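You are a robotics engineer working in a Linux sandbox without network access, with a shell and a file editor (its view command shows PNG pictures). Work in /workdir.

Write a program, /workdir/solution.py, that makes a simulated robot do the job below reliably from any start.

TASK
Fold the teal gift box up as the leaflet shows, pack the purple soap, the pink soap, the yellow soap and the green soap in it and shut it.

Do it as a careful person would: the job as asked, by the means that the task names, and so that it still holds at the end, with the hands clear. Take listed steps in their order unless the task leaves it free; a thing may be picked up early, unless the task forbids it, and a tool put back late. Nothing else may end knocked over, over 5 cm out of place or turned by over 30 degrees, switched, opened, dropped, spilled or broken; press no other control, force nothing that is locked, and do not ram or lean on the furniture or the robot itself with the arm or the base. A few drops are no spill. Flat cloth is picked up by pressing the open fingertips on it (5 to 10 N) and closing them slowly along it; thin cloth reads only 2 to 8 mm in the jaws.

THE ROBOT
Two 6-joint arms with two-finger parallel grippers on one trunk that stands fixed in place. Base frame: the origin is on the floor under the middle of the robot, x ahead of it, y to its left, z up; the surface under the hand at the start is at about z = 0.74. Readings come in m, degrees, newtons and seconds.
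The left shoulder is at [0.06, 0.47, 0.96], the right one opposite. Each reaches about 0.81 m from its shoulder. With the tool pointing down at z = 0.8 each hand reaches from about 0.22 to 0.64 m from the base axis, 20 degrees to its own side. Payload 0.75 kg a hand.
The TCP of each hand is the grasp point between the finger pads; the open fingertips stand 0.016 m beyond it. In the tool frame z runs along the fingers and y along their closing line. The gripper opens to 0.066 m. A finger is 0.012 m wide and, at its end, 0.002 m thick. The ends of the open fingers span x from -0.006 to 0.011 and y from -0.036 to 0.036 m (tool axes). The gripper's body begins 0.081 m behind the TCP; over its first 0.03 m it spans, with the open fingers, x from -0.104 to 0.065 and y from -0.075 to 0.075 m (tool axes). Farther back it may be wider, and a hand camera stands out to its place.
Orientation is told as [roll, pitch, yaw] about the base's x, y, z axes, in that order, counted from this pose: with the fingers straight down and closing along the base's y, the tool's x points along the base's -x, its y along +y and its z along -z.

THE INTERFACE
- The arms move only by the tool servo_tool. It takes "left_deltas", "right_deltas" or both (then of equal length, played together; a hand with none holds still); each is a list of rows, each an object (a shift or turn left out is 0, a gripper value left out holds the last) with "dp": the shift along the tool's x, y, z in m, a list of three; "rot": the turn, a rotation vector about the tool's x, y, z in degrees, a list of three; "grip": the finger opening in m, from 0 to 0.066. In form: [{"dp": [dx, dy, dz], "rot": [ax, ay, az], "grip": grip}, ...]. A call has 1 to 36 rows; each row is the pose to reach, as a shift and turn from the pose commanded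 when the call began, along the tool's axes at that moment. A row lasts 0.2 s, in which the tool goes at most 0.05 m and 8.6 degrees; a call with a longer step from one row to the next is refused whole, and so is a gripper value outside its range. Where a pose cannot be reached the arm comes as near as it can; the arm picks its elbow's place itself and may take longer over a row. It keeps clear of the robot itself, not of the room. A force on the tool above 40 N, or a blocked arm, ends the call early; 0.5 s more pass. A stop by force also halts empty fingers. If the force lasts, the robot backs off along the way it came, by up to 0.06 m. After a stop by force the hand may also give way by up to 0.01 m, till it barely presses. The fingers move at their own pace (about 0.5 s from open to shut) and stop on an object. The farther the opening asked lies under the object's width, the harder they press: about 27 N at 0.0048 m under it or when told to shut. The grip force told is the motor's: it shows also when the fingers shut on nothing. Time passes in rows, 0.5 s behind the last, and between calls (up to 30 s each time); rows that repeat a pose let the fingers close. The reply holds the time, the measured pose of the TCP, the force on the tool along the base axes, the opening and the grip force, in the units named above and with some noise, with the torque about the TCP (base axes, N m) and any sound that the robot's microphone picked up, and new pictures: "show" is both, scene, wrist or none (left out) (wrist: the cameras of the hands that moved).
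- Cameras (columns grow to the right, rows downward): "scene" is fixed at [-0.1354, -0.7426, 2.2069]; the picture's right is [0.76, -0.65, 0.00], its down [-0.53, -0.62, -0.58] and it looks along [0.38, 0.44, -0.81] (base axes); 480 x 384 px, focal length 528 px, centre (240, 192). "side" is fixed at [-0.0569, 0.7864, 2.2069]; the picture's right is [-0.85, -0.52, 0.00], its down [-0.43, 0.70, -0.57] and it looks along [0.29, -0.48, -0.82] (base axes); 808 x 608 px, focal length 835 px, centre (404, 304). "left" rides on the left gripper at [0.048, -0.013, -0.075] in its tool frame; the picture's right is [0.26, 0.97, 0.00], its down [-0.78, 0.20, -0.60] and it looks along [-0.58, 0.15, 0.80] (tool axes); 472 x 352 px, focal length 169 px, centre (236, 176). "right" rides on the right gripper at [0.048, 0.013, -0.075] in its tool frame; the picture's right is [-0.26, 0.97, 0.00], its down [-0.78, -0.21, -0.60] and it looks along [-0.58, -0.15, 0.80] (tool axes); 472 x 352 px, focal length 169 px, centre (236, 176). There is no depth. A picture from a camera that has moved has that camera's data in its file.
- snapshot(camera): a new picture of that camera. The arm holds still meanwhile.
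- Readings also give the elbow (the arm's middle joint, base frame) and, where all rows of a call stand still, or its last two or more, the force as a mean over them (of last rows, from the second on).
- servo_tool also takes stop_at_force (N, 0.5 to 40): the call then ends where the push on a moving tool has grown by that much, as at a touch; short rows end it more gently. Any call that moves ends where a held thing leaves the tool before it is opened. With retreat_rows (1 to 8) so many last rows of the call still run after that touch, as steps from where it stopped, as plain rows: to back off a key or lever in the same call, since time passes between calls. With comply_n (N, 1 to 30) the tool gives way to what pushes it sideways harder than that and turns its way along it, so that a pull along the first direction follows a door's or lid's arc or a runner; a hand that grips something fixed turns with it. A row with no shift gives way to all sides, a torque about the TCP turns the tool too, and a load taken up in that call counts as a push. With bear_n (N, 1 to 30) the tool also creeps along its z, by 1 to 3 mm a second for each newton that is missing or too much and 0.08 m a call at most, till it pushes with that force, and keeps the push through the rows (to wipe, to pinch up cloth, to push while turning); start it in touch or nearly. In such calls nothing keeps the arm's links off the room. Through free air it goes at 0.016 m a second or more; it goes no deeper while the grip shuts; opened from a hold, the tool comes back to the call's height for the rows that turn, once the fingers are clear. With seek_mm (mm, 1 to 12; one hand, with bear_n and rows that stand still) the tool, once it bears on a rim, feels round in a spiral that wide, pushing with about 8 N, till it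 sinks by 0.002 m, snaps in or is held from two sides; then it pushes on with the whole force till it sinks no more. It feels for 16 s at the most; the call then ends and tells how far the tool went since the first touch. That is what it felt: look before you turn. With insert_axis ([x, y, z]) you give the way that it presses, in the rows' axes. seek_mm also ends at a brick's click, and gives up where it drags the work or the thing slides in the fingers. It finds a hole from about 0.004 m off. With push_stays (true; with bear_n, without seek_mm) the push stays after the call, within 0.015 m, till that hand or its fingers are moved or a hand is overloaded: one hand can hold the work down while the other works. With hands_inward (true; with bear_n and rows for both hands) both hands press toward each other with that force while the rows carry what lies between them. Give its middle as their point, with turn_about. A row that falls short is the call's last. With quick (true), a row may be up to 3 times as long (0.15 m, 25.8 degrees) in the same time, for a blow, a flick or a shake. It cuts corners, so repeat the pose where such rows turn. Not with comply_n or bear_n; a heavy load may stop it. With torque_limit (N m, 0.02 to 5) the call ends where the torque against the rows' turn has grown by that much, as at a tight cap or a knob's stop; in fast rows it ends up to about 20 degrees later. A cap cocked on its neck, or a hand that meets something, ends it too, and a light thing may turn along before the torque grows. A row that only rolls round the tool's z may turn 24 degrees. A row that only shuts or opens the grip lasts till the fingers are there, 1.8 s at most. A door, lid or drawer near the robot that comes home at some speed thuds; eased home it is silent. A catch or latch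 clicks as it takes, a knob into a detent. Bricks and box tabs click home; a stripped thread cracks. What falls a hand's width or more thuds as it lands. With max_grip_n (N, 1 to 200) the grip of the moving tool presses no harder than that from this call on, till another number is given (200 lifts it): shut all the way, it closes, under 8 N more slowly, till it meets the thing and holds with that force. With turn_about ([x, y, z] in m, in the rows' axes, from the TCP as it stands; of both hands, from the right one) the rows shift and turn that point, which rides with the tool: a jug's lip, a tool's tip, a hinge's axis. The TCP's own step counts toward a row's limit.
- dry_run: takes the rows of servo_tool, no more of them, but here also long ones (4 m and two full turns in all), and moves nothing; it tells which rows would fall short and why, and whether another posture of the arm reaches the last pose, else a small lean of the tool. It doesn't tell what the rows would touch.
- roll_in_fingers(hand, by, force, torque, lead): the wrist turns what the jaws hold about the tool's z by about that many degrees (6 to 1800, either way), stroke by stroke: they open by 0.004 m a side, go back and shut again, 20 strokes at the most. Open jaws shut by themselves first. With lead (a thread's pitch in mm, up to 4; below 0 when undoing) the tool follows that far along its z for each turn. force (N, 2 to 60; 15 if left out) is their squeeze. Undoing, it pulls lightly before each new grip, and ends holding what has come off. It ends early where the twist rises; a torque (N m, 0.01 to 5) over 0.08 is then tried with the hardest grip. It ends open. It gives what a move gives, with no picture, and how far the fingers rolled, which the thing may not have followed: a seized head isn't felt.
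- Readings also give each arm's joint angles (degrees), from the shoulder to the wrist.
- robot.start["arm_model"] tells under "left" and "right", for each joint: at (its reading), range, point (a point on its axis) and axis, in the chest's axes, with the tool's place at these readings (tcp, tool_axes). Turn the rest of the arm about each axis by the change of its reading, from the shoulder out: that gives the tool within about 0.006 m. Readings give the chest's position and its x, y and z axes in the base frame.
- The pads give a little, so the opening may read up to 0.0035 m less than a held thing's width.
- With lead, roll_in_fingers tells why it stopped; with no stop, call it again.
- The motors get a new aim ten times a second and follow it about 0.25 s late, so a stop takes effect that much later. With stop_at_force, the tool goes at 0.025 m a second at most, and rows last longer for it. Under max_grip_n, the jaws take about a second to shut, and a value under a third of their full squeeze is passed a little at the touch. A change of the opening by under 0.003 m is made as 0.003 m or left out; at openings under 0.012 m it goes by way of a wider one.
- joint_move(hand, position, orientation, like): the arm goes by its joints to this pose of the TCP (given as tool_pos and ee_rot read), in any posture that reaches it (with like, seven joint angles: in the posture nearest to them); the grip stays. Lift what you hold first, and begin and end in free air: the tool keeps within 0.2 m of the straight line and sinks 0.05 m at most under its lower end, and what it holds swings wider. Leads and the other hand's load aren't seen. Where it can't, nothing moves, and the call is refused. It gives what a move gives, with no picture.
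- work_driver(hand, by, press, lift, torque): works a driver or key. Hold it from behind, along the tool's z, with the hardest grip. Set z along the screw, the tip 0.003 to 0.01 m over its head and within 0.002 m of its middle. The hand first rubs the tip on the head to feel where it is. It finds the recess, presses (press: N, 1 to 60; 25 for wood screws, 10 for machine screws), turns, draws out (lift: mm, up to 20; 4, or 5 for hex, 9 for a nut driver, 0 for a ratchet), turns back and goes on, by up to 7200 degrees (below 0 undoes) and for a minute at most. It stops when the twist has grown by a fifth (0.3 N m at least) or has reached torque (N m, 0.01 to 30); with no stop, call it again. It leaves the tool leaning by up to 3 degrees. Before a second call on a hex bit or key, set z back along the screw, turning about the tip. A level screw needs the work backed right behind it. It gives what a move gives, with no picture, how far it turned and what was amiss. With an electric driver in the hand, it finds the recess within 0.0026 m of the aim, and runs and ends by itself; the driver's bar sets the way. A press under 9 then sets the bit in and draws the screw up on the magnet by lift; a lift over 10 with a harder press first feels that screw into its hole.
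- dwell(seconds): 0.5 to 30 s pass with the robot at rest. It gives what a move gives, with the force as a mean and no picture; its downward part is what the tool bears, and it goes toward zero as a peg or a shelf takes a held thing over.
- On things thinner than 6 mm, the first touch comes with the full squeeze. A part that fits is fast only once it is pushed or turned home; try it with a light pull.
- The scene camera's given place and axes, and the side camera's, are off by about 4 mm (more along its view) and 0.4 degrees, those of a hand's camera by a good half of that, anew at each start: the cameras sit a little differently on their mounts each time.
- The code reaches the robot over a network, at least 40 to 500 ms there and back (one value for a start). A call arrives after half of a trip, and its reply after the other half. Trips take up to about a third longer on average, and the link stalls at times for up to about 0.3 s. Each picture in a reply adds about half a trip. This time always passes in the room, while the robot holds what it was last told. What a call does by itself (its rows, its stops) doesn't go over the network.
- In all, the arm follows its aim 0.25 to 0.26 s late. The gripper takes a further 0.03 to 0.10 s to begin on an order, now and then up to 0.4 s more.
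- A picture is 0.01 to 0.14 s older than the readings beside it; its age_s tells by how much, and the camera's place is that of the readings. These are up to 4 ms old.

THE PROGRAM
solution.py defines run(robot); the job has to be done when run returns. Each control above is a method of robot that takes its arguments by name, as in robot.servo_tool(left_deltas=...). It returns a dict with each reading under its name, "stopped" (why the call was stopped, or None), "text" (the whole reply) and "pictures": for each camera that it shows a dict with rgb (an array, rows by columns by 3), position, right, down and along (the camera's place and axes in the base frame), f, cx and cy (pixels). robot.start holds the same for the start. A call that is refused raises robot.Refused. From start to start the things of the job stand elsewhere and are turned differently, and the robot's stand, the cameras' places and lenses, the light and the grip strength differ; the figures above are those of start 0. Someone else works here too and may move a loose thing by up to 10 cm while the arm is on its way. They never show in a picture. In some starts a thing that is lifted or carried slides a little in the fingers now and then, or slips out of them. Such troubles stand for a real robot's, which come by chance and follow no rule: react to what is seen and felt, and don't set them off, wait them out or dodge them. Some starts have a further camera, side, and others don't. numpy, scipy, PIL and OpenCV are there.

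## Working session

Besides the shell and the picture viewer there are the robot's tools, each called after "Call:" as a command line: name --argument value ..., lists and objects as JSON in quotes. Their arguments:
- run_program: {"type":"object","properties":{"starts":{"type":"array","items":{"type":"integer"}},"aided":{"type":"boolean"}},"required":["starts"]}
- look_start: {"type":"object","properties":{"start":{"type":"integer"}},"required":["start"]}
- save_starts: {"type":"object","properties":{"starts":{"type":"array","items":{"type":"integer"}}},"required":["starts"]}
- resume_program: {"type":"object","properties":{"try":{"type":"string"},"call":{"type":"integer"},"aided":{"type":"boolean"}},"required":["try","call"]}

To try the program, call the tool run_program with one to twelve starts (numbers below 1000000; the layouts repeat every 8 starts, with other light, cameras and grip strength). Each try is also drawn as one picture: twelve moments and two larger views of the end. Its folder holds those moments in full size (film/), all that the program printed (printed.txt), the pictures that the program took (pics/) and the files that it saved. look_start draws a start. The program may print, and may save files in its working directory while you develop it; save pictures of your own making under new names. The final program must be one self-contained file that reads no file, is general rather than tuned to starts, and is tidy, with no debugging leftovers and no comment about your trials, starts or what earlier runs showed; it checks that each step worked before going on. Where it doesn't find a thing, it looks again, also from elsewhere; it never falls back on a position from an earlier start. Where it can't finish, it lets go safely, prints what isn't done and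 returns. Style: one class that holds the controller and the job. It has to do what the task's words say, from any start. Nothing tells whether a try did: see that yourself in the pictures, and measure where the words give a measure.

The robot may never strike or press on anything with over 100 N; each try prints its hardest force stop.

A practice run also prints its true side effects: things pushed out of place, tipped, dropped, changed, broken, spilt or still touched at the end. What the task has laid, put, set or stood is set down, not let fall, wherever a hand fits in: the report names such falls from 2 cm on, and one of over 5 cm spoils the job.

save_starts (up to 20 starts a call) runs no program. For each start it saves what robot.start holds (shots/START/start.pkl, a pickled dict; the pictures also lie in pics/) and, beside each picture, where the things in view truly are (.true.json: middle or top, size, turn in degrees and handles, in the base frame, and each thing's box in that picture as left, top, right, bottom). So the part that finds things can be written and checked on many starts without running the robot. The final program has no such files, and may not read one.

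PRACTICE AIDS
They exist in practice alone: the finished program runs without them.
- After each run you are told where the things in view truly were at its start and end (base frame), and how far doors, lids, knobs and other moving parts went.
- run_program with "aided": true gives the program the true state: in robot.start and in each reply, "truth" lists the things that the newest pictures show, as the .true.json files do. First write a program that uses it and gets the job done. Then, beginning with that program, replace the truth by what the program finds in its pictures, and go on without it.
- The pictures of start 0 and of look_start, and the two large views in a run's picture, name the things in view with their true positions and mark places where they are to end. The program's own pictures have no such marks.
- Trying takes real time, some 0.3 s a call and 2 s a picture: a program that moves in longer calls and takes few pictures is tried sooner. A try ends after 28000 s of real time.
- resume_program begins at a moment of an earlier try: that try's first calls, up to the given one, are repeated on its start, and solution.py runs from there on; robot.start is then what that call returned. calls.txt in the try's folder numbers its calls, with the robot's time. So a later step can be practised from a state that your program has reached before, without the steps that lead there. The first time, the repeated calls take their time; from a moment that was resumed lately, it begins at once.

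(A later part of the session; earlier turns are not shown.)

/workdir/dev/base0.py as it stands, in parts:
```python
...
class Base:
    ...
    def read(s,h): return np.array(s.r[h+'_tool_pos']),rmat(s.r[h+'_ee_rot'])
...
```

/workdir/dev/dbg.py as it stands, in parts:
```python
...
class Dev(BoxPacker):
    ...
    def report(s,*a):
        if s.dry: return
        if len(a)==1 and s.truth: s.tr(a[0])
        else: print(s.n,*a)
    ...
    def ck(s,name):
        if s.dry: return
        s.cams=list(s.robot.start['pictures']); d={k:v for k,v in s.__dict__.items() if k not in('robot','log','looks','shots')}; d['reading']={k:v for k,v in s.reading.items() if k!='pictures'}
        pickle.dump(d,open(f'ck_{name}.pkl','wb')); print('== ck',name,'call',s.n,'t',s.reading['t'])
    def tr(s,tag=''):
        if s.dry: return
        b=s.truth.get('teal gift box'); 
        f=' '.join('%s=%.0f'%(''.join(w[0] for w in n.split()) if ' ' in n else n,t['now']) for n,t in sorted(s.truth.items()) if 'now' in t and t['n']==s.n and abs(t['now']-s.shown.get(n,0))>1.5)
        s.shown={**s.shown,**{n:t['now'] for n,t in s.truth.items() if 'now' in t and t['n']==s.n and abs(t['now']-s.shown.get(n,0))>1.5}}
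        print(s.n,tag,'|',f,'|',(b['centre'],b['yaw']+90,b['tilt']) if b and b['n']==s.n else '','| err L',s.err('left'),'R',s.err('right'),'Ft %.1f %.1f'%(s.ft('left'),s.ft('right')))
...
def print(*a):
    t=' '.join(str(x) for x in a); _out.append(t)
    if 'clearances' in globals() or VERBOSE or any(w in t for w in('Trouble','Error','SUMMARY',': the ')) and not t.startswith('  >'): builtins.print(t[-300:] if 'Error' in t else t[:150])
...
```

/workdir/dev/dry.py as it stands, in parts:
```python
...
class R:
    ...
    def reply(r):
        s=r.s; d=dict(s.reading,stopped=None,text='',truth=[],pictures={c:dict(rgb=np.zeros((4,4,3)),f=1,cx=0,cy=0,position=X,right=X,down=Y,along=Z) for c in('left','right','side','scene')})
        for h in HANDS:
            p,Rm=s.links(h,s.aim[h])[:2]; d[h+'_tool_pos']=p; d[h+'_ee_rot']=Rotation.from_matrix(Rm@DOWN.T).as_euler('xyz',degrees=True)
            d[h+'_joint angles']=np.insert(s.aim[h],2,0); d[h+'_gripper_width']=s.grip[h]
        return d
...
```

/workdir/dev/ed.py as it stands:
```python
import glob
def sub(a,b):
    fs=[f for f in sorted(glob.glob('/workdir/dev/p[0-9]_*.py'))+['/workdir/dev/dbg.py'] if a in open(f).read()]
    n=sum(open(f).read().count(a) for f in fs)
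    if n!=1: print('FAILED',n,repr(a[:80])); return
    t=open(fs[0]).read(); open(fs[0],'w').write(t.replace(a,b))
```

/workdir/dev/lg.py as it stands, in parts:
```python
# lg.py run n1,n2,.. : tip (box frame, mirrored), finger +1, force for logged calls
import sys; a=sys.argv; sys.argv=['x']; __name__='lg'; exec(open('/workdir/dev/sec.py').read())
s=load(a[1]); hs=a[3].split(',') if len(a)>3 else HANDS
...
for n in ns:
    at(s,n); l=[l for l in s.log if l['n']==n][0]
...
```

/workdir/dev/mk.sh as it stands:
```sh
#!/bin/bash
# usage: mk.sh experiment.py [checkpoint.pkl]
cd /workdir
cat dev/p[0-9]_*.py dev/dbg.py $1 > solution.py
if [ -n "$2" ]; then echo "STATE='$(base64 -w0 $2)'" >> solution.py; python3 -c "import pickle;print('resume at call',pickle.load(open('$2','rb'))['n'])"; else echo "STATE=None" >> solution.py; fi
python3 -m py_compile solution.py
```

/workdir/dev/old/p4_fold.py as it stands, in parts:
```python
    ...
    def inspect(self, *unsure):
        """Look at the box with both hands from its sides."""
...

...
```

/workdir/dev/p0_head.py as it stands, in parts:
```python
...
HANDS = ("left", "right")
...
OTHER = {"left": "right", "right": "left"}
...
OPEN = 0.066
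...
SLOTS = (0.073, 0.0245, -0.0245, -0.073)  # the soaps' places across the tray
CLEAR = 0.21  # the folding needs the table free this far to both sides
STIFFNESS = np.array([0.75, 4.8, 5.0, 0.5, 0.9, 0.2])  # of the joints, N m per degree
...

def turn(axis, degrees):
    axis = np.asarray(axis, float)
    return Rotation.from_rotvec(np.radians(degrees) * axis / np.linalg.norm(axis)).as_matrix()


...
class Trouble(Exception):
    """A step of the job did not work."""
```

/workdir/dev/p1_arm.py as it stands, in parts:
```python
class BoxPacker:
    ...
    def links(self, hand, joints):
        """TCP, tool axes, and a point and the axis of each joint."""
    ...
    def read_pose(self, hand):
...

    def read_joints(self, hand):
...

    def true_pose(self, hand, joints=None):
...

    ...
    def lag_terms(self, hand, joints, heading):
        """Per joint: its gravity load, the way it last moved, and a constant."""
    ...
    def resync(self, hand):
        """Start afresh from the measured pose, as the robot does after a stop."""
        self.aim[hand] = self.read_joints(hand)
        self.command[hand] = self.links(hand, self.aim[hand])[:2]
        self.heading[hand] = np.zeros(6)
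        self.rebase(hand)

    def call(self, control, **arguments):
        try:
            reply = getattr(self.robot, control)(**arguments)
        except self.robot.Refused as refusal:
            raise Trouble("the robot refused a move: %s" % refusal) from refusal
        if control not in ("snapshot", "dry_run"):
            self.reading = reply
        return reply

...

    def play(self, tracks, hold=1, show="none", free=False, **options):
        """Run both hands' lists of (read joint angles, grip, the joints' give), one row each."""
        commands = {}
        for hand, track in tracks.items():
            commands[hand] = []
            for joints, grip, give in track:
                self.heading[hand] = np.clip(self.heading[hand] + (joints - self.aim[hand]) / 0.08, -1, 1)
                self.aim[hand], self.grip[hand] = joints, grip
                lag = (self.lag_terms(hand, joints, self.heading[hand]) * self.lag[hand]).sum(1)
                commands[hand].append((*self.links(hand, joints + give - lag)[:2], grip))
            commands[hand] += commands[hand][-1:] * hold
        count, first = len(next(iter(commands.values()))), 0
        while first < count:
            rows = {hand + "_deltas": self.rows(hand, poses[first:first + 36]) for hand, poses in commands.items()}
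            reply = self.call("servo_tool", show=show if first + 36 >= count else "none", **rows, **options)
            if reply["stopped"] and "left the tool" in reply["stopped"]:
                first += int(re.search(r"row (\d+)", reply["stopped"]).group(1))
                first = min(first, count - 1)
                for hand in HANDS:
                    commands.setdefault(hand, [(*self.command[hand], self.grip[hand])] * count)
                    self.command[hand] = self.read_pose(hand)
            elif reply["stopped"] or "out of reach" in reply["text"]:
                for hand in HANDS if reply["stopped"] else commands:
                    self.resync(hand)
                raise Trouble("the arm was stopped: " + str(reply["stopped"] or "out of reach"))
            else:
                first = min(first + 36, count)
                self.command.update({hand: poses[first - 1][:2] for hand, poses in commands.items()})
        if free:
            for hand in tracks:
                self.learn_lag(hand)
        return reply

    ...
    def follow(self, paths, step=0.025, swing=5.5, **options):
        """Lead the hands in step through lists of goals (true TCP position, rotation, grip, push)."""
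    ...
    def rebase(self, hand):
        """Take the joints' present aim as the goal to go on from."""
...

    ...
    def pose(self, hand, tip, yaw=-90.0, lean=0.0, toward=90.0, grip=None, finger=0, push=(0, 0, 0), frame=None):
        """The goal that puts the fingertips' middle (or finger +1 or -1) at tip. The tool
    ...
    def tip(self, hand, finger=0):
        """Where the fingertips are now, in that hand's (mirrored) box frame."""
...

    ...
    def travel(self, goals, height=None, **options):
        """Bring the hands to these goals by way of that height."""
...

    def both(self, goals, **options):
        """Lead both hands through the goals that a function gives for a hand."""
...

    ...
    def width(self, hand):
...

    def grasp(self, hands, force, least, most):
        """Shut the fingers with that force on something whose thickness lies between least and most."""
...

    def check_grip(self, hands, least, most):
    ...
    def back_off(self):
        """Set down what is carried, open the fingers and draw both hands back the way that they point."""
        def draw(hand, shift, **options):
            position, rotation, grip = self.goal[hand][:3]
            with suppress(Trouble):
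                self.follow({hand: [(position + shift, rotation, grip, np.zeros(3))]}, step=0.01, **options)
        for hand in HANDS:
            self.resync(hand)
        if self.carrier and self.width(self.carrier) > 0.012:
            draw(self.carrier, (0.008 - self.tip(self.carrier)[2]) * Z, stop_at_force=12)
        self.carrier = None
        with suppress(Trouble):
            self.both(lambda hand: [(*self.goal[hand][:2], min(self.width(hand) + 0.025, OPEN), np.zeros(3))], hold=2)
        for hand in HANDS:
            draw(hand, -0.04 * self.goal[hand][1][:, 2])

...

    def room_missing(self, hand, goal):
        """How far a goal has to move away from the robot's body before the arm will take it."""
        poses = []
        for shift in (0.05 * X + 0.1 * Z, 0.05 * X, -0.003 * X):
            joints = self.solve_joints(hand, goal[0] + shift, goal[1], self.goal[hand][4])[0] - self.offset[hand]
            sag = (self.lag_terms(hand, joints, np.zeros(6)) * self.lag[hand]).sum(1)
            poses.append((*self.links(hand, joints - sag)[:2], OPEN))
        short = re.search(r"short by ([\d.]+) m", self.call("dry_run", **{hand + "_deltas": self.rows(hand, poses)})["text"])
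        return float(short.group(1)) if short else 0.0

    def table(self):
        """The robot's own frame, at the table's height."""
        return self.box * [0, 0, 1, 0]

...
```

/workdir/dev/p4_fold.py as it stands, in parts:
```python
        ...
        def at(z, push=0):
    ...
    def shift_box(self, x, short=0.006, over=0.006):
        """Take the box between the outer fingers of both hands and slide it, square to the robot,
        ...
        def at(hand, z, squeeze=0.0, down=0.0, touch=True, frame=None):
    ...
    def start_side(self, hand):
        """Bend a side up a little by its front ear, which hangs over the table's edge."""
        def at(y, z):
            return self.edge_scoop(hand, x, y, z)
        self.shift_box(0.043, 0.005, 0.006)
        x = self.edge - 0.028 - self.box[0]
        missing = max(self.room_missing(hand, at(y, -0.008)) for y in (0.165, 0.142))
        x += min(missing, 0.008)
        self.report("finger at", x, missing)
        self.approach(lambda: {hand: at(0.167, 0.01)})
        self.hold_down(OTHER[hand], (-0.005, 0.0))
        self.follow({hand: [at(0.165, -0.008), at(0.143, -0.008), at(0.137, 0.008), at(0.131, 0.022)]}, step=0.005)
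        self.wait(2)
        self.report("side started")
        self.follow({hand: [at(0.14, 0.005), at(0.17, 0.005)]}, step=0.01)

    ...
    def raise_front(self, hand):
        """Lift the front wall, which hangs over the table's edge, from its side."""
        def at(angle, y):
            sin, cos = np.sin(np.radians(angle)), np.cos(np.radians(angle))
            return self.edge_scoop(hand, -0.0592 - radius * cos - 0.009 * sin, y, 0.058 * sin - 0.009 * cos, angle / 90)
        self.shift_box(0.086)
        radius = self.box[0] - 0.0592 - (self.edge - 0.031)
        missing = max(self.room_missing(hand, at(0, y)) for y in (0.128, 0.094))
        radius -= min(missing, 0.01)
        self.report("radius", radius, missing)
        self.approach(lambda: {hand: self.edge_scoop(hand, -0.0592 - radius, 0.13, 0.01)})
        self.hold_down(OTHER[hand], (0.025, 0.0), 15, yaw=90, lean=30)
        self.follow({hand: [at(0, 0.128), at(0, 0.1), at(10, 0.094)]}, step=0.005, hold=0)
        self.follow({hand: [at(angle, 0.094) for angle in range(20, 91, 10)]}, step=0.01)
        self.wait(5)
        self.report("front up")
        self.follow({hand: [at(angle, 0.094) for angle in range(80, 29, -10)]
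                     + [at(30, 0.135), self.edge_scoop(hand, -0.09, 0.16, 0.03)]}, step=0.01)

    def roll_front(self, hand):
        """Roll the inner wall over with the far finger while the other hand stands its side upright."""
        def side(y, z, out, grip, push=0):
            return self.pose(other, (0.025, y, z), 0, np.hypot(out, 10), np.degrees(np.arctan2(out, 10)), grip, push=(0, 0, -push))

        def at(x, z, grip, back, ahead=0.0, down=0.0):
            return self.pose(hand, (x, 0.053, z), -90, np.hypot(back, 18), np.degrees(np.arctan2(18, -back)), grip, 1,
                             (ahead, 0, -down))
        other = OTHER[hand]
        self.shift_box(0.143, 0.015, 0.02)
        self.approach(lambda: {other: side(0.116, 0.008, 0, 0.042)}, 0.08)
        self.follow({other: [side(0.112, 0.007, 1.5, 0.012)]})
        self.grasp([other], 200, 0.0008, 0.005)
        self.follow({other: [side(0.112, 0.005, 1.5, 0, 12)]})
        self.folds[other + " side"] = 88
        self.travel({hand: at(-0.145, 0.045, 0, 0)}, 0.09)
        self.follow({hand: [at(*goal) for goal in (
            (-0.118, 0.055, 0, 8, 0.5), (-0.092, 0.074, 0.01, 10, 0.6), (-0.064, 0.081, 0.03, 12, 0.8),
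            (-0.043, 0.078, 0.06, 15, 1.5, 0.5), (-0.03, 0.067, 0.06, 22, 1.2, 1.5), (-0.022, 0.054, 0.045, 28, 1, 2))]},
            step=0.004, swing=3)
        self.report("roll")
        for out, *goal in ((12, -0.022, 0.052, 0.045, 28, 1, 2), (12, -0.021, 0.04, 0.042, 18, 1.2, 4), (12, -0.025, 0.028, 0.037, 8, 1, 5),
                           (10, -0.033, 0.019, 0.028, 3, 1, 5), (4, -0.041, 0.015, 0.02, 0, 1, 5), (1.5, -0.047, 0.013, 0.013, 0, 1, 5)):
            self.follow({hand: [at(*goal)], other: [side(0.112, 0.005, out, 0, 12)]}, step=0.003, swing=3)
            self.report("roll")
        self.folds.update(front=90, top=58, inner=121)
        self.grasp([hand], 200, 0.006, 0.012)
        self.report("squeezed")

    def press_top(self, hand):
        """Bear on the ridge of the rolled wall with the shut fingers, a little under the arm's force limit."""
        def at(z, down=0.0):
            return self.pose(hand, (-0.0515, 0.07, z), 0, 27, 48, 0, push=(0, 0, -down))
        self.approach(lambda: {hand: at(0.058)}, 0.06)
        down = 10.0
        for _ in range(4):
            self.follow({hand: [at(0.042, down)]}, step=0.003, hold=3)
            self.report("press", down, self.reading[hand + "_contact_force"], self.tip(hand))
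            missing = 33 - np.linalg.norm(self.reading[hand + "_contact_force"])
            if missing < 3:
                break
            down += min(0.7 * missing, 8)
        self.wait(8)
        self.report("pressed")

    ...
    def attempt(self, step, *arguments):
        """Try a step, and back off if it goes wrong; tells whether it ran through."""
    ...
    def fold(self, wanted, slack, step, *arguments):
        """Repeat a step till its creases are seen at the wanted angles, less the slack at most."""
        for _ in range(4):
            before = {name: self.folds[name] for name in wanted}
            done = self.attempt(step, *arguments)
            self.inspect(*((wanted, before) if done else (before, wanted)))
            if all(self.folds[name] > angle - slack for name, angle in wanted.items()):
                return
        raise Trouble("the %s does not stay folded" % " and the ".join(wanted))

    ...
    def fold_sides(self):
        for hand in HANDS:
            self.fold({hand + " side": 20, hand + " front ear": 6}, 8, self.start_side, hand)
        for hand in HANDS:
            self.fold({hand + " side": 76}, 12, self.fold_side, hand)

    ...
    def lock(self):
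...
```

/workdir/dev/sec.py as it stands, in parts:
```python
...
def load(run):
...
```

```bash
cd /workdir; cut -c1-150 runs/071_start6/out.txt
```

```text
154 app:shift_box a0.94 n267 mv [ 3 -1  0] err [2.1 0.5 0.3] 
161 ins:shift_box a0.98 n533 mv [-3  2  0] err [-0.4 -0.1  0. ] 
164 app:roll_front a0.97 n343 mv [1 0 0] err [ 0.4 -0.1  0.3] 
170 roll | front=92 inner=22 lfe=100 rfe=111 rs=88 top=44 | ([0.394, 0.005, 0.741], -1.0, 0) | err L [ 1 -1  5] R [ 3 -1  2] Ft 0.8 -0.4
171 roll | rfe=102 rs=79 | ([0.394, 0.005, 0.741], -1.0, 0) | err L [ 3 -1  5] R [ 3 -1  2] Ft 0.5 0.1
172 roll | inner=53 ls=79 rfe=99 top=39 | ([0.394, 0.005, 0.741], -1.0, 0) | err L [ 2 -2  7] R [ 3 -1  2] Ft 1.3 0.1
173 roll | inner=83 lfe=95 rfe=95 top=28 | ([0.394, 0.005, 0.741], -1.0, 0) | err L [ 6 -5 12] R [ 3 -1  2] Ft 0.9 0.1
174 roll | inner=97 lfe=93 ls=82 rfe=93 rs=82 | ([0.394, 0.005, 0.741], -1.0, 0) | err L [10 -5 14] R [ 3 -1  2] Ft 0.2 -0.3
175 roll | front=89 inner=106 lfe=89 rfe=89 top=33 | ([0.394, 0.005, 0.741], -1.0, 0) | err L [11 -5 15] R [ 3 -2  2] Ft 0.3 -0.5
176 roll | inner=112 ls=84 rs=85 top=38 | ([0.394, 0.005, 0.741], -1.0, 0) | err L [11 -5 15] R [ 3 -1  2] Ft -0.2 -0.5
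177 squeezed | front=91 inner=123 ls=87 rs=87 top=55 | ([0.394, 0.005, 0.741], -1.0, 0) | err L [ 7 -5 11] R [ 3 -1  2] Ft 0.3 -0.4
183 app:press_top a0.92 n255 mv [ 5 -2 -1] err [ 0.1 -1.4  0.7] 
  > 185 heard: click, click
185 press 10.0 [-6.5, -7.8, 20.9] [-0.0506  0.0712  0.0458]
186 press 16.834976175855136 [-5.1, -4.8, 27.3] [-0.0506  0.0711  0.0455]
187 press 20.20614955083762 [-1.0, -1.7, 28.4] [-0.0502  0.0709  0.0448]
188 press 23.37826707426726 [-6.8, -5.2, 29.2] [-0.0499  0.0709  0.0443]
189 pressed | inner=86 ls=90 rs=90 top=94 | ([0.394, 0.006, 0.742], 0.0, 0) | err L [ 6 -4  6] R [ 1 -1  2] Ft 0.5 0.7
190 released |  | ([0.394, 0.006, 0.742], 0.0, 0) | err L [ 2  1 -2] R [ 1 -1  2] Ft -0.4 0.7
193 app:press_top a0.90 n376 mv [0 3 0] err [1.  0.2 0.2] 
195 press 10.0 [-0.3, 2.9, 23.6] [-0.0514  0.0725  0.045 ]
196 press 16.45441800356623 [1.6, 0.6, 28.8] [-0.0512  0.0725  0.045 ]
197 press 19.358963069348977 [-10.9, 10.3, 32.1] [-0.0512  0.0725  0.045 ]
198 pressed |  | ([0.394, 0.006, 0.741], 0.0, 0) | err L [0 2 3] R [ 2 -1  2] Ft 0.4 0.6
201 ins:main a0.97 n671 mv [-3  0  0] err [-1.   0.6 -0.1] front=89~1(89.3) top=116~7(92.7) inner=90~10(86.2)
201 end | top=93 | ([0.393, 0.006, 0.742], 0.0, 0) | err L [ 0 -1  1] R [0 0 0] Ft 0.2 0.2
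SUMMARY done 3 calls 201 back=0 front=89 inner=86 lbe=85 lfe=90 ls=90 lw=1 lid=-0 rbe=86 rfe=90 rs=90 rw=0 top=93
```

```bash
cd /workdir; python3 dev/lg.py 070_start2 181-188 left; python3 dev/sec.py 070_start2 181,183,184,185,186,187 0 -0.045 4000
```

```text
181 l mid[-51  48  48] f1[-31  51  59] w45.4 F[-4  2 12] [ 0.396  0.002  0.74  -2.687]
182 l mid[-50  49  47] f1[-30  51  58] w45.8 F[-1 -1 12] [ 0.396  0.002  0.74  -2.687]
183 l mid[-48  49  42] f1[-28  51  49] w42.7 F[-11  12  18] [ 0.396  0.002  0.74  -2.697]
184 l mid[-47  48  42] f1[-30  50  45] w35.8 F[-14  14  27] [ 0.396  0.001  0.74  -2.887]
185 l mid[-44  48  37] f1[-30  48  38] w28.5 F[-7 10 24] [ 0.396  0.001  0.74  -2.887]
186 l mid[-46  47  35] f1[-34  48  35] w23.8 F[-7 10 27] [ 0.396  0.001  0.74  -2.887]
187 l mid[-49  47  32] f1[-39  48  33] w19.0 F[ 1  1 26] [ 0.396  0.001  0.74  -2.887]
188 l mid[-51  47  30] f1[-44  47  30] w14.2 F[ 0  0 26] [ 0.396  0.001  0.74  -2.887]
```

View /tmp/v.png

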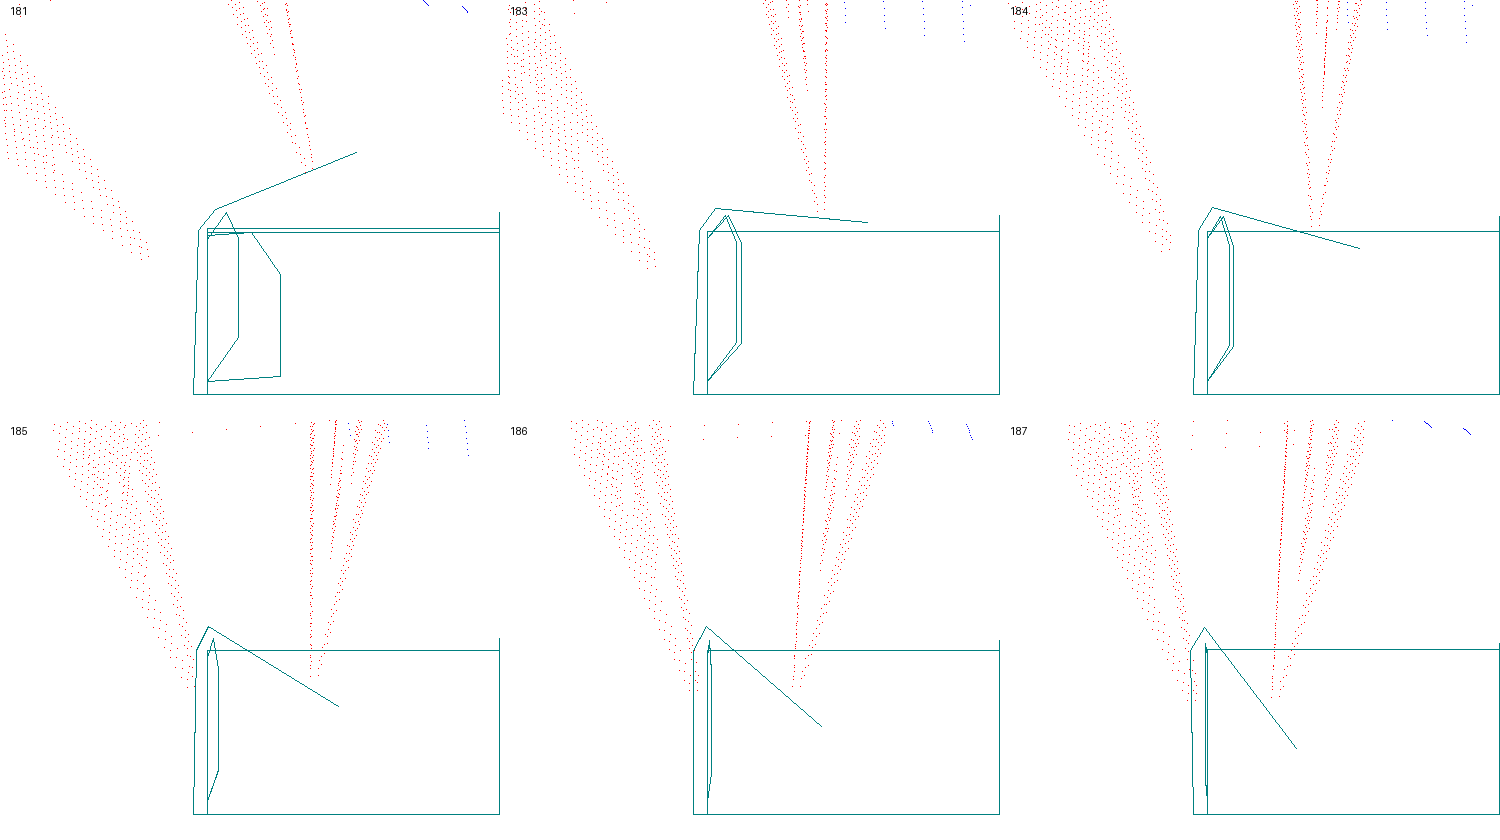

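```bash
cd /workdir/dev; python3 - <<'E'
from ed import sub
sub('''((12, -0.022, 0.052, 0.045, 28, 1, 2), (12, -0.021, 0.04, 0.042, 18, 1.2, 4), (12, -0.025, 0.028, 0.037, 8, 1, 5),
                           (10, -0.033, 0.019, 0.028, 3, 1, 5), (4, -0.041, 0.015, 0.02, 0, 1, 5), (1.5, -0.047, 0.013, 0.013, 0, 1, 5)):''',
'''((8, -0.021, 0.052, 0.045, 28, 1, 2), (8, -0.019, 0.04, 0.044, 18, 1.2, 4), (7.5, -0.022, 0.028, 0.04, 8, 1, 5),
                           (6, -0.03, 0.019, 0.031, 3, 1, 5), (3, -0.039, 0.015, 0.022, 0, 1, 5), (1.5, -0.047, 0.013, 0.013, 0, 1, 5)):''')
E
cd ..; cat > dev/roll1.py <<'E'
def main(s):
    s.attempt(s.roll_front,'left')
E
dev/mk.sh dev/roll1.py runs/067_start2/ck_4.pkl
```

```text
resume at call 162
```

Call:
resume_program --try "067_start2" --call 162 --aided true

```text
start 2: the program ran to its end; ended at 444 s after 26 calls; force stops 0; side effects: gift front is still touched; gift inner is still touched; gift right side is still touched; picture: runs/072_start2/film.png
truly, at the start (base frame, m): teal gift box middle [0.395, 0.04, 0.741], turned -89.0 degrees; purple soap middle [0.426, 0.257, 0.749], turned -124.0 degrees; teal gift box inside top [0.397, 0.04, 0.743], turned -89.0 degrees; pink soap middle [0.587, 0.273, 0.749], turned -65.0 degrees; yellow soap middle [0.304, -0.189, 0.749], turned -130.0 degrees; green soap middle [0.476, -0.22, 0.749], turned -68.0 degrees; teal gift box left side middle [0.392, 0.172, 0.741], turned to 0.0 degrees (shut 90.0, open 0.0); teal gift box left front ear middle [0.311, 0.17, 0.741], turned to 0.0 degrees (shut 90.0, open 0.0); teal gift box left back ear middle [0.471, 0.173, 0.741], turned to 0.0 degrees (shut 90.0, open 0.0); teal gift box right front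 ear middle [0.317, -0.094, 0.741], turned to 0.0 degrees (shut 90.0, open 0.0); teal gift box right side middle [0.399, -0.093, 0.741], turned to 0.0 degrees (shut 90.0, open 0.0); teal gift box front wall middle [0.316, 0.038, 0.741], turned to -0.0 degrees (shut 90.0, open 0.0); teal gift box wall top middle [0.292, 0.037, 0.741], turned to -0.0 degrees (shut 90.0, open 0.0); teal gift box left lid wing middle [0.549, 0.165, 0.741], turned to 0.0 degrees (shut 90.0, open 0.0); teal gift box inner wall middle [0.268, 0.037, 0.741], turned to -0.0 degrees (shut 90.0, open 0.0); teal gift box back wall middle [0.475, 0.041, 0.741], turned to -0.0 degrees (shut 90.0, open 0.0)
truly, at the end (base frame, m): teal gift box middle [0.396, 0.004, 0.741], turned -92.0 degrees; purple soap middle [0.426, 0.257, 0.749], turned -124.0 degrees; teal gift box inside top [0.398, 0.004, 0.743], turned -92.0 degrees; pink soap middle [0.587, 0.273, 0.749], turned -65.0 degrees; yellow soap middle [0.312, -0.25, 0.749], turned -90.0 degrees; green soap middle [0.475, -0.248, 0.749], turned -90.0 degrees; teal gift box right side middle [0.392, -0.108, 0.762], turned to 88.6 degrees (shut 90.0, open 0.0); teal gift box right back ear middle [0.451, -0.087, 0.762], turned to 85.2 degrees (shut 90.0, open 0.0); teal gift box left front ear middle [0.343, 0.093, 0.763], turned to 90.0 degrees (shut 90.0, open 0.0); teal gift box wall top middle [0.34, 0.006, 0.784], turned to 56.7 degrees (shut 90.0, open 0.0); teal gift box inner wall middle [0.343, 0.006, 0.766], turned to 122.1 degrees (shut 90.0, open 0.0); teal gift box front wall middle [0.337, 0.006, 0.762], turned to 90.7 degrees (shut 90.0, open 0.0); teal gift box left side middle [0.4, 0.116, 0.762], turned to 87.0 degrees (shut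 90.0, open 0.0); teal gift box right front ear middle [0.337, -0.08, 0.763], turned to 90.0 degrees (shut 90.0, open 0.0); teal gift box left back ear middle [0.457, 0.091, 0.763], turned to 84.5 degrees (shut 90.0, open 0.0); teal gift box back wall middle [0.476, 0.001, 0.742], turned to 0.0 degrees (shut 90.0, open 0.0)
truly, parts that move: teal gift box left side turns from 90 (shut) to 0 (open) degrees: 0 at the start, 0 to 87 on the way, 87 at the end; teal gift box left front ear turns from 90 (shut) to 0 (open) degrees: 0 at the start, 0 to 100.2 on the way, 90 at the end; teal gift box left back ear turns from 90 (shut) to 0 (open) degrees: 0 at the start, 0 to 84.6 on the way, 84.5 at the end; teal gift box right front ear turns from 90 (shut) to 0 (open) degrees: 0 at the start, 0 to 110.7 on the way, 90 at the end; teal gift box right side turns from 90 (shut) to 0 (open) degrees: 0 at the start, 0 to 88.6 on the way, 88.6 at the end; teal gift box front wall turns from 90 (shut) to 0 (open) degrees: -0 at the start, -0 to 92.4 on the way, 90.7 at the end; teal gift box wall top turns from 90 (shut) to 0 (open) degrees: -0 at the start, -0 to 56.7 on the way, 56.7 at the end; teal gift box left lid wing turns from 90 (shut) to 0 (open) degrees: 0 at the start, 0 to 0.5 on the way, 0.5 at the end
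SUMMARY done 3 calls 188 back=0 front=91 inner=122 lbe=84 lfe=90 ls=87 lw=0 lid=0 rbe=85 rfe=90 rs=89 rw=0 top=57
```

```bash
cd /workdir; cut -c1-150 runs/072_start2/out.txt
```

```text
165 app:shift_box a0.92 n250 mv [ 2 -1  1] err [ 1.6 -1.   0.3] 
172 ins:shift_box a0.98 n570 mv [-4  4  0] err [-0.9 -0.1  0.2] 
175 app:roll_front a0.97 n383 mv [2 0 0] err [0.7 0.1 0.4] 
181 roll | front=92 inner=28 lfe=99 rfe=111 rs=88 top=40 | ([0.396, 0.004, 0.741], -2.0, 0) | err L [ 1 -3  5] R [ 5 -2  2] Ft 0.8 -0.7
182 roll | rs=83 top=41 | ([0.396, 0.004, 0.741], -2.0, 0) | err L [ 1 -3  5] R [ 5 -3  2] Ft 1.1 -0.3
183 roll | inner=58 ls=79 rfe=106 top=36 | ([0.396, 0.003, 0.741], -2.0, 0) | err L [ 0 -3  8] R [ 5 -3  2] Ft 1.8 -0.3
184 roll | inner=87 lfe=94 rfe=98 top=28 | ([0.397, 0.003, 0.741], -2.0, 0) | err L [ 5 -6 10] R [ 5 -2  2] Ft 1.1 -0.8
185 roll | inner=95 ls=82 rfe=93 top=32 | ([0.396, 0.004, 0.741], -2.0, 0) | err L [11 -5 13] R [ 5 -2  2] Ft 0.3 -0.9
186 roll | front=89 inner=110 lfe=89 ls=84 rfe=89 rs=87 top=37 | ([0.396, 0.004, 0.741], -2.0, 0) | err L [11 -5 11] R [ 5 -2  2] Ft 0.2 -0.8
187 roll | inner=117 top=44 | ([0.396, 0.004, 0.741], -2.0, 0) | err L [11 -5 11] R [ 5 -2  2] Ft -0.4 -0.8
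188 squeezed | front=91 inner=122 ls=87 rs=89 top=57 | ([0.396, 0.004, 0.741], -2.0, 0) | err L [ 8 -4  9] R [ 5 -1  2] Ft -0.0 -0.7
SUMMARY done 3 calls 188 back=0 front=91 inner=122 lbe=84 lfe=90 ls=87 lw=0 lid=0 rbe=85 rfe=90 rs=89 rw=0 top=57
```

```bash
cd /workdir; cat dev/forces.py; for r in 1 5 8; do echo start $r; python3 dev/forces.py 067_start$r 24 2>&1 | cut -c1-150 | head -40; done; cut -c1-170 runs/067_start8/out.txt | tail -42
```

```text
# forces.py run [limit]: calls whose force reading is high
import sys; a=sys.argv; sys.argv=['x']; __name__='lg'; exec(open('/workdir/dev/sec.py').read())
P=builtins.print; lim=float(a[2]) if len(a)>2 else 30
for f in sorted(glob.glob('/workdir/runs/%s*/log.pkl'%a[1])):
    s=load(f.split('/')[-2]); last={}; out=[]
    for l in s.log:
        r=l['r']
        for h in HANDS:
            if h+'_contact_force' not in r: continue
            F=np.array(r[h+'_contact_force']); n=np.linalg.norm(F)
            if n>lim and l['n']-last.get(h,-9)>1:
                at(s,l['n']); out.append('%d%s %s %.0fN z%.0f j%d'%(l['n'],h[0],l.get('who',''),n,1000*s.tip(h)[2],r[h+'_joint angles'][5]))
            if n>lim: last[h]=l['n']
    P(f.split('/')[-2],' | '.join(out))
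start 1
067_start1 96r  24N z7 j26 | 192r  28N z8 j67 | 196l  34N z40 j21 | 210r  24N z4 j70 | 226r  25N z11 j70
start 5
067_start5 179r  24N z8 j64 | 201r  27N z47 j55 | 209r  28N z47 j54 | 211l  33N z45 j56
start 8
067_start8 138l  35N z5 j33 | 138r  26N z5 j33
51 finger at -0.07462869257557544 0.0
54 app:start_side a0.99 n360 mv [-1  0  0] err [-1.3 -0.7 -0. ] 
  > 58 left hand out of reach, approached as far as the arm can: row 5 (row 5: the arm would meet the robot's body; short by 0.005 m and 0.0 degrees)
start side: the arm was stopped: out of reach
64 ins:fold a0.97 n357 mv [-5 -6  0] err [-0.3 -0.5  0.2] ls=1~1(0.1) lfe=-1~2(0.0)
  > 65 left hand would fall short: row 3 (row 3: the arm would meet the robot's body; short by 0.005 m and 0.0 degrees; no clear posture reaches the last pose from her
  > 66 left hand would fall short: row 3 (row 3: the arm would meet the robot's body; short by 0.005 m and 0.0 degrees; no clear posture reaches the last pose from her
66 finger at -0.06387757314033901 0.005
69 app:start_side a0.99 n348 mv [1 0 0] err [ 0.4 -0.7  0.2] 
  > 72 stopped in row 7 (right hand): the force on the tool passed its limit at 40 N (the readings are from after the stop); the commanded pose is now the measured one
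start side: the arm was stopped: stopped in row 7 (right hand): the force on the tool passed its limit at 40 N (the readings are from after the stop); the commanded pose 
78 ins:fold a0.97 n363 mv [2 9 0] err [-1.2 -0.3 -0.1] ls=2~1(0.1) lfe=-1~2(0.0)
  > 79 left hand would fall short: row 3 (row 3: the arm would meet the robot's body; short by 0.003 m and 0.0 degrees; no clear posture reaches the last pose from her
  > 80 left hand would fall short: row 3 (row 3: the arm would meet the robot's body; short by 0.003 m and 0.0 degrees; no clear posture reaches the last pose from her
80 finger at -0.06868862214923285 0.003
83 app:start_side a0.99 n362 mv [1 0 0] err [-0.6 -0.6  0.1] 
88 side started | lfe=9 ls=39 | ([0.292, 0.001, 0.741], 0.0, 0) | err L [ 0  7 -5] R [-1  0  2] Ft -1.3 0.2
92 ins:fold a0.98 n364 mv [1 3 0] err [-0.9  0.2  0.1] ls=19~1(18.6) lfe=1~2(1.3)
  > 93 every row is in reach
  > 94 every row is in reach
94 finger at -0.0737220593955463 0.0
97 app:start_side a0.99 n349 mv [0 0 0] err [-1.4  0.2  0. ] 
  > 101 right hand out of reach, approached as far as the arm can: row 5 (row 5: the arm would meet the robot's body; short by 0.003 m and 0.0 degrees)
start side: the arm was stopped: out of reach
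107 ins:fold a0.99 n366 mv [-7  7  0] err [-0.8 -0.4  0.2] rs=1~1(0.1) rfe=-6~3(0.0)
110 app:shift_box a0.99 n209 mv [1 1 0] err [0.2 0.3 0.2] 
  > 112 stopped in row 8 (left hand): the force on the tool passed its limit at 40 N (the readings are from after the stop); the commanded pose is now the measured one
start side: the arm was stopped: stopped in row 8 (left hand): the force on the tool passed its limit at 40 N (the readings are from after the stop); the commanded pose i
118 ins:fold a0.98 n353 mv [-1 -1  0] err [-0.6 -1.   0.3] rs=2~1(0.1) rfe=-2~2(0.0)
  > 119 every row is in reach
  > 120 every row is in reach
120 finger at -0.06609972189448757 0.0
123 app:start_side a0.98 n335 mv [1 1 0] err [0.3 0.1 0.1] 
  > 127 right hand out of reach, approached as far as the arm can: row 5 (row 5: the arm would meet the robot's body; short by 0.003 m and 0.0 degrees)
start side: the arm was stopped: out of reach
133 ins:fold a0.99 n354 mv [-6  2  0] err [-0.5 -0.9  0.2] rs=1~1(0.1) rfe=-6~2(0.0)
136 app:shift_box a0.99 n214 mv [1 1 0] err [ 0.2 -0.3  0.2] 
  > 139 stopped in row 3 (left hand): the force on the tool passed its limit at 41 N (the readings are from after the stop); the commanded pose is now the measured one
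start side: the arm was stopped: stopped in row 3 (left hand): the force on the tool passed its limit at 41 N (the readings are from after the stop); the commanded pose i
145 ins:fold a0.98 n357 mv [-1  3  0] err [-0.6 -0.8  0.1] rs=1~1(0.0) rfe=-3~2(0.0)
Trouble the right side and the right front ear does not stay folded
SUMMARY done 1 calls 145 back=-0 front=-0 inner=-0 lbe=0 lfe=1 ls=18 lw=0 lid=0 rbe=0 rfe=0 rs=0 rw=0 top=-0 tuck=0
```

```bash
cd /workdir; python3 - <<'E'
import pickle
d=pickle.load(open('runs/067_start8/log.pkl','rb'))
for l in d['log']:
    if l['n'] in (57,58): print(l['n'],l['r']['t'],l['r']['stopped'],l['r']['text'][:330].replace('\n',' / '))
E
python3 dev/lg.py 067_start8 55-60 left;  python3 dev/lg.py 067_start8 99-101 right; python3 dev/lg.py 067_start8 70-72 right; python3 dev/lg.py 067_start8 110-112; grep -h "finger at\|radius" runs/067_*/out.txt | awk '{printf "%s %.4f %s; ",$2,$(NF-1),$NF}'
```

```text
57 119.7 None t: 119.7 / left_tool_pos: [0.2098, 0.1487, 0.773] / left_ee_rot: [-31.8, 7.5, -20.1] / left_contact_force: [-1.2, 2.2, 5.1] / left_moment: [-0.03, 0.13, -0.14] / left_gripper_width: 0.0653 / left_grip_force: 0.0 / left_joint angles: [48.0, 23.9, 0.0, 129.7, 64.8, 34.9, -27.4] / left_elbow: [0.178, 0.3389, 1.2099] / right_tool_pos: [0.2784, -0.003
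58 121.3 None t: 121.3 / left_tool_pos: [0.2097, 0.147, 0.7596] / left_ee_rot: [-31.9, 7.4, -20.0] / left_contact_force: [-4.6, 6.0, 6.1] / left_moment: [-0.03, 0.22, -0.16] / left_gripper_width: 0.0653 / left_grip_force: 0.0 / left_joint angles: [48.3, 26.6, 0.0, 129.3, 68.5, 33.8, -31.4] / left_elbow: [0.1849, 0.3301, 1.2009] / left hand out of reach, approa
55 l mid[-82 140  26] f1[-76 166   8] w65.3 F[-2  3  5] [ 0.289 -0.001  0.741  0.215]
56 l mid[-82 140  26] f1[-76 166   8] w65.3 F[-2  2  6] [ 0.289 -0.001  0.741  0.215]
57 l mid[-84 137  26] f1[-78 163   8] w65.3 F[-1  2  5] [0.29  0.002 0.741 0.015]
58 l mid[-83 135  13] f1[-78 162  -5] w65.3 F[-5  6  6] [0.29  0.002 0.741 0.015]
59 l mid[-81 134  13] f1[-76 161  -5] w65.3 F[-5  5  5] [ 0.288  0.001  0.741 -0.292]
60 l mid[-71 154  42] f1[-65 181  24] w65.3 F[ 5 -7 -9] [ 0.288  0.001  0.741 -0.292]
99 r mid[-81 140  27] f1[-76 167   9] w64.0 F[-2 -4  4] [0.288 0.004 0.741 0.015]
100 r mid[-82 140  27] f1[-77 166   9] w64.0 F[-2 -3  5] [0.289 0.003 0.741 0.215]
101 r mid[-81 137  11] f1[-76 163  -7] w64.0 F[-4 -6  6] [0.289 0.003 0.741 0.215]
70 r mid[ 98 160 159] f1[131 160 158] w65.9 F[ 2  2 -6] [ 0.283 -0.007  0.741  0.321]
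71 r mid[-9 11  7] f1[16 11  6] w50.0 F[-3 -6 12] [ 0.283 -0.006  0.741  0.522]
72 r mid[-9 11  7] f1[16 10  7] w50.2 F[-4 -6  2] [0.287 0.002 0.741 0.215]
111 l mid[ 27 140  19] f1[ 28 165  15] w51.0 F[ 1 -2  5] r mid[ 33 133  23] f1[ 33 158  19] w50.8 F[3 2 4] [ 0.28   0.011  0.741 -0.493]
112 l mid[ 29 141   5] f1[ 28 165   2] w49.6 F[ 3 -3  6] r mid[ 32 134   5] f1[ 32 159   1] w51.0 F[-2 -2  2] [ 0.28   0.011  0.741 -0.493]
finger -0.0745 0.0; finger -0.0762 0.0; radius 0.0579 0.0; finger -0.0745 0.0; finger -0.0747 0.0; radius 0.0523 0.0; finger -0.0722 0.0; finger -0.0739 0.0; radius 0.0573 0.0; finger -0.0729 0.0; finger -0.0729 0.0; radius 0.0550 0.0; finger -0.0730 0.0; finger -0.0731 0.0; finger -0.0735 0.0; radius 0.0555 0.0; finger -0.0746 0.0; finger -0.0639 0.005; finger -0.0687 0.003; finger -0.0737 0.0; finger -0.0661 0.0; 
```

```bash
cd /workdir/dev; python3 - <<'E'
from ed import sub
sub('''        for hand in HANDS:
            self.resync(hand)
        self.box =''','''        for hand in HANDS:
            self.command[hand] = self.read_pose(hand)
            self.resync(hand)
        self.box =''')
sub('''        """Start afresh from the measured pose, as the robot does after a stop."""
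        self.aim[hand] = self.read_joints(hand)
        self.command[hand] = self.links(hand, self.aim[hand])[:2]
        self.heading[hand] = np.zeros(6)
        self.rebase(hand)
''','''        """Go on from the measured pose."""
        self.aim[hand], self.heading[hand] = self.read_joints(hand), np.zeros(6)
        self.rebase(hand)

    def command_for(self, hand, joints, give=0.0):
        """The pose to command so that the joints come to these angles."""
        lag = (self.lag_terms(hand, joints, self.heading[hand]) * self.lag[hand]).sum(1)
        return self.links(hand, joints + give - lag)[:2]
''')
sub('''        except self.robot.Refused as refusal:
''','''        except self.robot.Refused as refusal:
            for hand in HANDS:
                self.resync(hand)
''')
sub('''    def play(self, tracks,''','''    def clear_of_body(self, hand, poses):
        """The poses, moved ahead as far as the arm needs to keep off the robot's body."""
        for _ in range(4):
            if min(position[0] for position, _, _ in poses) > NEAR_BODY:
                break
            text = self.call("dry_run", **{hand + "_deltas": self.rows(hand, poses)})["text"]
            short = re.search(r"robot's body; short by ([\\d.]+) m", text)
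            if not short:
                break
            poses = [(position + min(float(short.group(1)) + 0.001, 0.004) * X, *rest) for position, *rest in poses]
        return poses

    def play(self, tracks,''')
sub('''                lag = (self.lag_terms(hand, joints, self.heading[hand]) * self.lag[hand]).sum(1)
                commands[hand].append((*self.links(hand, joints + give - lag)[:2], grip))
''','''                commands[hand].append((*self.command_for(hand, joints, give), grip))
''')
sub('''            rows = {hand + "_deltas": self.rows(hand, poses[first:first + 36]) for hand, poses in commands.items()}
''','''            parts = {hand: self.clear_of_body(hand, poses[first:first + 36]) for hand, poses in commands.items()}
            rows = {hand + "_deltas": self.rows(hand, poses) for hand, poses in parts.items()}
''')
sub('''            elif reply["stopped"] or "out of reach" in reply["text"]:
                for hand in HANDS if reply["stopped"] else commands:
                    self.resync(hand)
                raise Trouble("the arm was stopped: " + str(reply["stopped"] or "out of reach"))
            else:
                first = min(first + 36, count)
                self.command.update({hand: poses[first - 1][:2] for hand, poses in commands.items()})
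''','''            elif reply["stopped"]:
                for hand in HANDS:
                    self.command[hand] = self.read_pose(hand)
                    self.resync(hand)
                raise Trouble("the arm was " + reply["stopped"])
            elif "out of reach" in reply["text"]:
                for hand in commands:
                    self.command[hand] = self.command_for(hand, self.read_joints(hand))
                    self.resync(hand)
                raise Trouble("a pose is out of reach")
            else:
                first += 36
                self.command.update({hand: poses[-1][:2] for hand, poses in parts.items()})
''')
sub('''        """Set down what is carried, open the fingers and draw both hands back the way that they point."""
        def draw(hand, shift, **options):
            position, rotation, grip = self.goal[hand][:3]
            with suppress(Trouble):
                self.follow({hand: [(position + shift, rotation, grip, np.zeros(3))]}, step=0.01, **options)
        for hand in HANDS:
            self.resync(hand)
        if self.carrier and self.width(self.carrier) > 0.012:
            draw(self.carrier, (0.008 - self.tip(self.carrier)[2]) * Z, stop_at_force=12)
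        self.carrier = None
        with suppress(Trouble):
            self.both(lambda hand: [(*self.goal[hand][:2], min(self.width(hand) + 0.025, OPEN), np.zeros(3))], hold=2)
''','''        """Set down what is carried, ease off, open the fingers and draw both hands back the way that they point."""
        def draw(hand, shift, grip=None, **options):
            position, rotation = self.true_pose(hand)
            with suppress(Trouble):
                self.follow({hand: [(position + shift, rotation, grip, np.zeros(3))]}, step=0.01, **options)
        if self.carrier and self.width(self.carrier) > 0.012:
            draw(self.carrier, (0.008 - self.tip(self.carrier)[2]) * Z, stop_at_force=12)
        self.carrier = None
        for hand in HANDS:
            draw(hand, 0.0, min(self.width(hand) + 0.025, OPEN), hold=2)
''')
import re
s=open('p1_arm.py').read(); a=s.index('    def room_missing'); b=s.index('    def table(self)'); open('p1_arm.py','w').write(s[:a]+s[b:])
sub('''CLEAR = 0.21''','''NEAR_BODY = 0.24  # behind this x a hand may meet the robot's body
CLEAR = 0.21''')
sub('''        missing = max(self.room_missing(hand, at(y, -0.008)) for y in (0.165, 0.142))
        x += min(missing, 0.008)
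        self.report("finger at", x, missing)
''','')
sub('''        missing = max(self.room_missing(hand, at(0, y)) for y in (0.128, 0.094))
        radius -= min(missing, 0.01)
        self.report("radius", radius, missing)
''','')
s=open('p4_fold.py').read(); a=s.index('        self.travel({hand: at(-0.145'); b=s.index('    def press_top')
open('p4_fold.py','w').write(s[:a]+'''        self.travel({hand: at(*entry[0])}, 0.09)
        self.follow({hand: [at(*goal) for goal in entry[1:]]}, step=0.004, swing=3)
        for _ in range(3):
            for out, *goal in ROLL:
                self.follow({hand: [at(*goal)], other: [side(0.112, 0.005, out, 0, 12)]}, step=0.003, swing=3)
                self.report("roll")
            with suppress(Trouble):
                self.grasp([hand], 200, 0.006, 0.012)
                break
        self.check_grip([hand], 0.006, 0.012)
        self.folds.update(front=90, top=58, inner=121)
        self.report("squeezed")

'''+s[b:])
sub('''        """Roll the inner wall over with the far finger while the other hand stands its side upright."""''',
'''        """Roll the inner wall over with the far finger. The other hand holds its side: upright, the side
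        stops the front wall; leaning out, it props the ridge with its ear, so that the inner crease bends."""''')
sub('''        other = OTHER[hand]
        self.shift_box(0.143, 0.015, 0.02)''','''        other = OTHER[hand]
        entry = BEHIND_CURL if self.folds["top"] + self.folds["inner"] > 45 else BEHIND_WALL
        self.shift_box(0.143, 0.015, 0.02)''')
sub('''

def turn(axis''','''
# Rolling the front wall: the far fingertip's x and z, the opening, the hand's lean back, its push ahead and down.
BEHIND_WALL = ((-0.145, 0.045, 0, 0), (-0.118, 0.055, 0, 8, 0.5), (-0.092, 0.074, 0.01, 10, 0.6),
               (-0.064, 0.081, 0.03, 12, 0.8), (-0.043, 0.078, 0.06, 15, 1.5, 0.5),
               (-0.03, 0.067, 0.06, 22, 1.2, 1.5), (-0.022, 0.054, 0.045, 28, 1, 2))
BEHIND_CURL = ((-0.035, 0.03, OPEN, 6), (0.004, 0.037, OPEN, 6, 1.5), (-0.005, 0.066, OPEN, 31, 1.5),
               (-0.02, 0.06, 0.05, 33, 1.2))
# The same, each after the angle by which the other hand leans its side out.
ROLL = ((8, -0.021, 0.052, 0.045, 28, 1, 2), (8, -0.019, 0.04, 0.044, 18, 1.2, 4), (7, -0.022, 0.028, 0.04, 8, 1, 5),
        (5.5, -0.03, 0.019, 0.031, 3, 1, 5), (3, -0.039, 0.015, 0.022, 0, 1, 5), (1.5, -0.047, 0.013, 0.013, 0, 1, 5))


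def turn(axis''')
sub('''            done = self.attempt(step, *arguments)
            self.inspect(*((wanted, before) if done else (before, wanted)))''','''            halfway = {name: (before[name] + wanted[name]) / 2 for name in wanted}
            done = self.attempt(step, *arguments)
            self.inspect(*((wanted, before, halfway) if done else (before, halfway, wanted)))''')
E
cd ..; cat > dev/lock2.py <<'E'
def main(s):
    s.roll_front('left')
    s.back_off(); s.inspect({"front": 35, "top": 0, "inner": 0},{"front": 62, "top": 45, "inner": 45},{"front": 90, "top": 90, "inner": 90}); s.tr('end')
    s.ck('curl')
    s.lock(); s.tr('end')
E
dev/mk.sh dev/lock2.py runs/067_start7/ck_4.pkl
```

```text
resume at call 176
```

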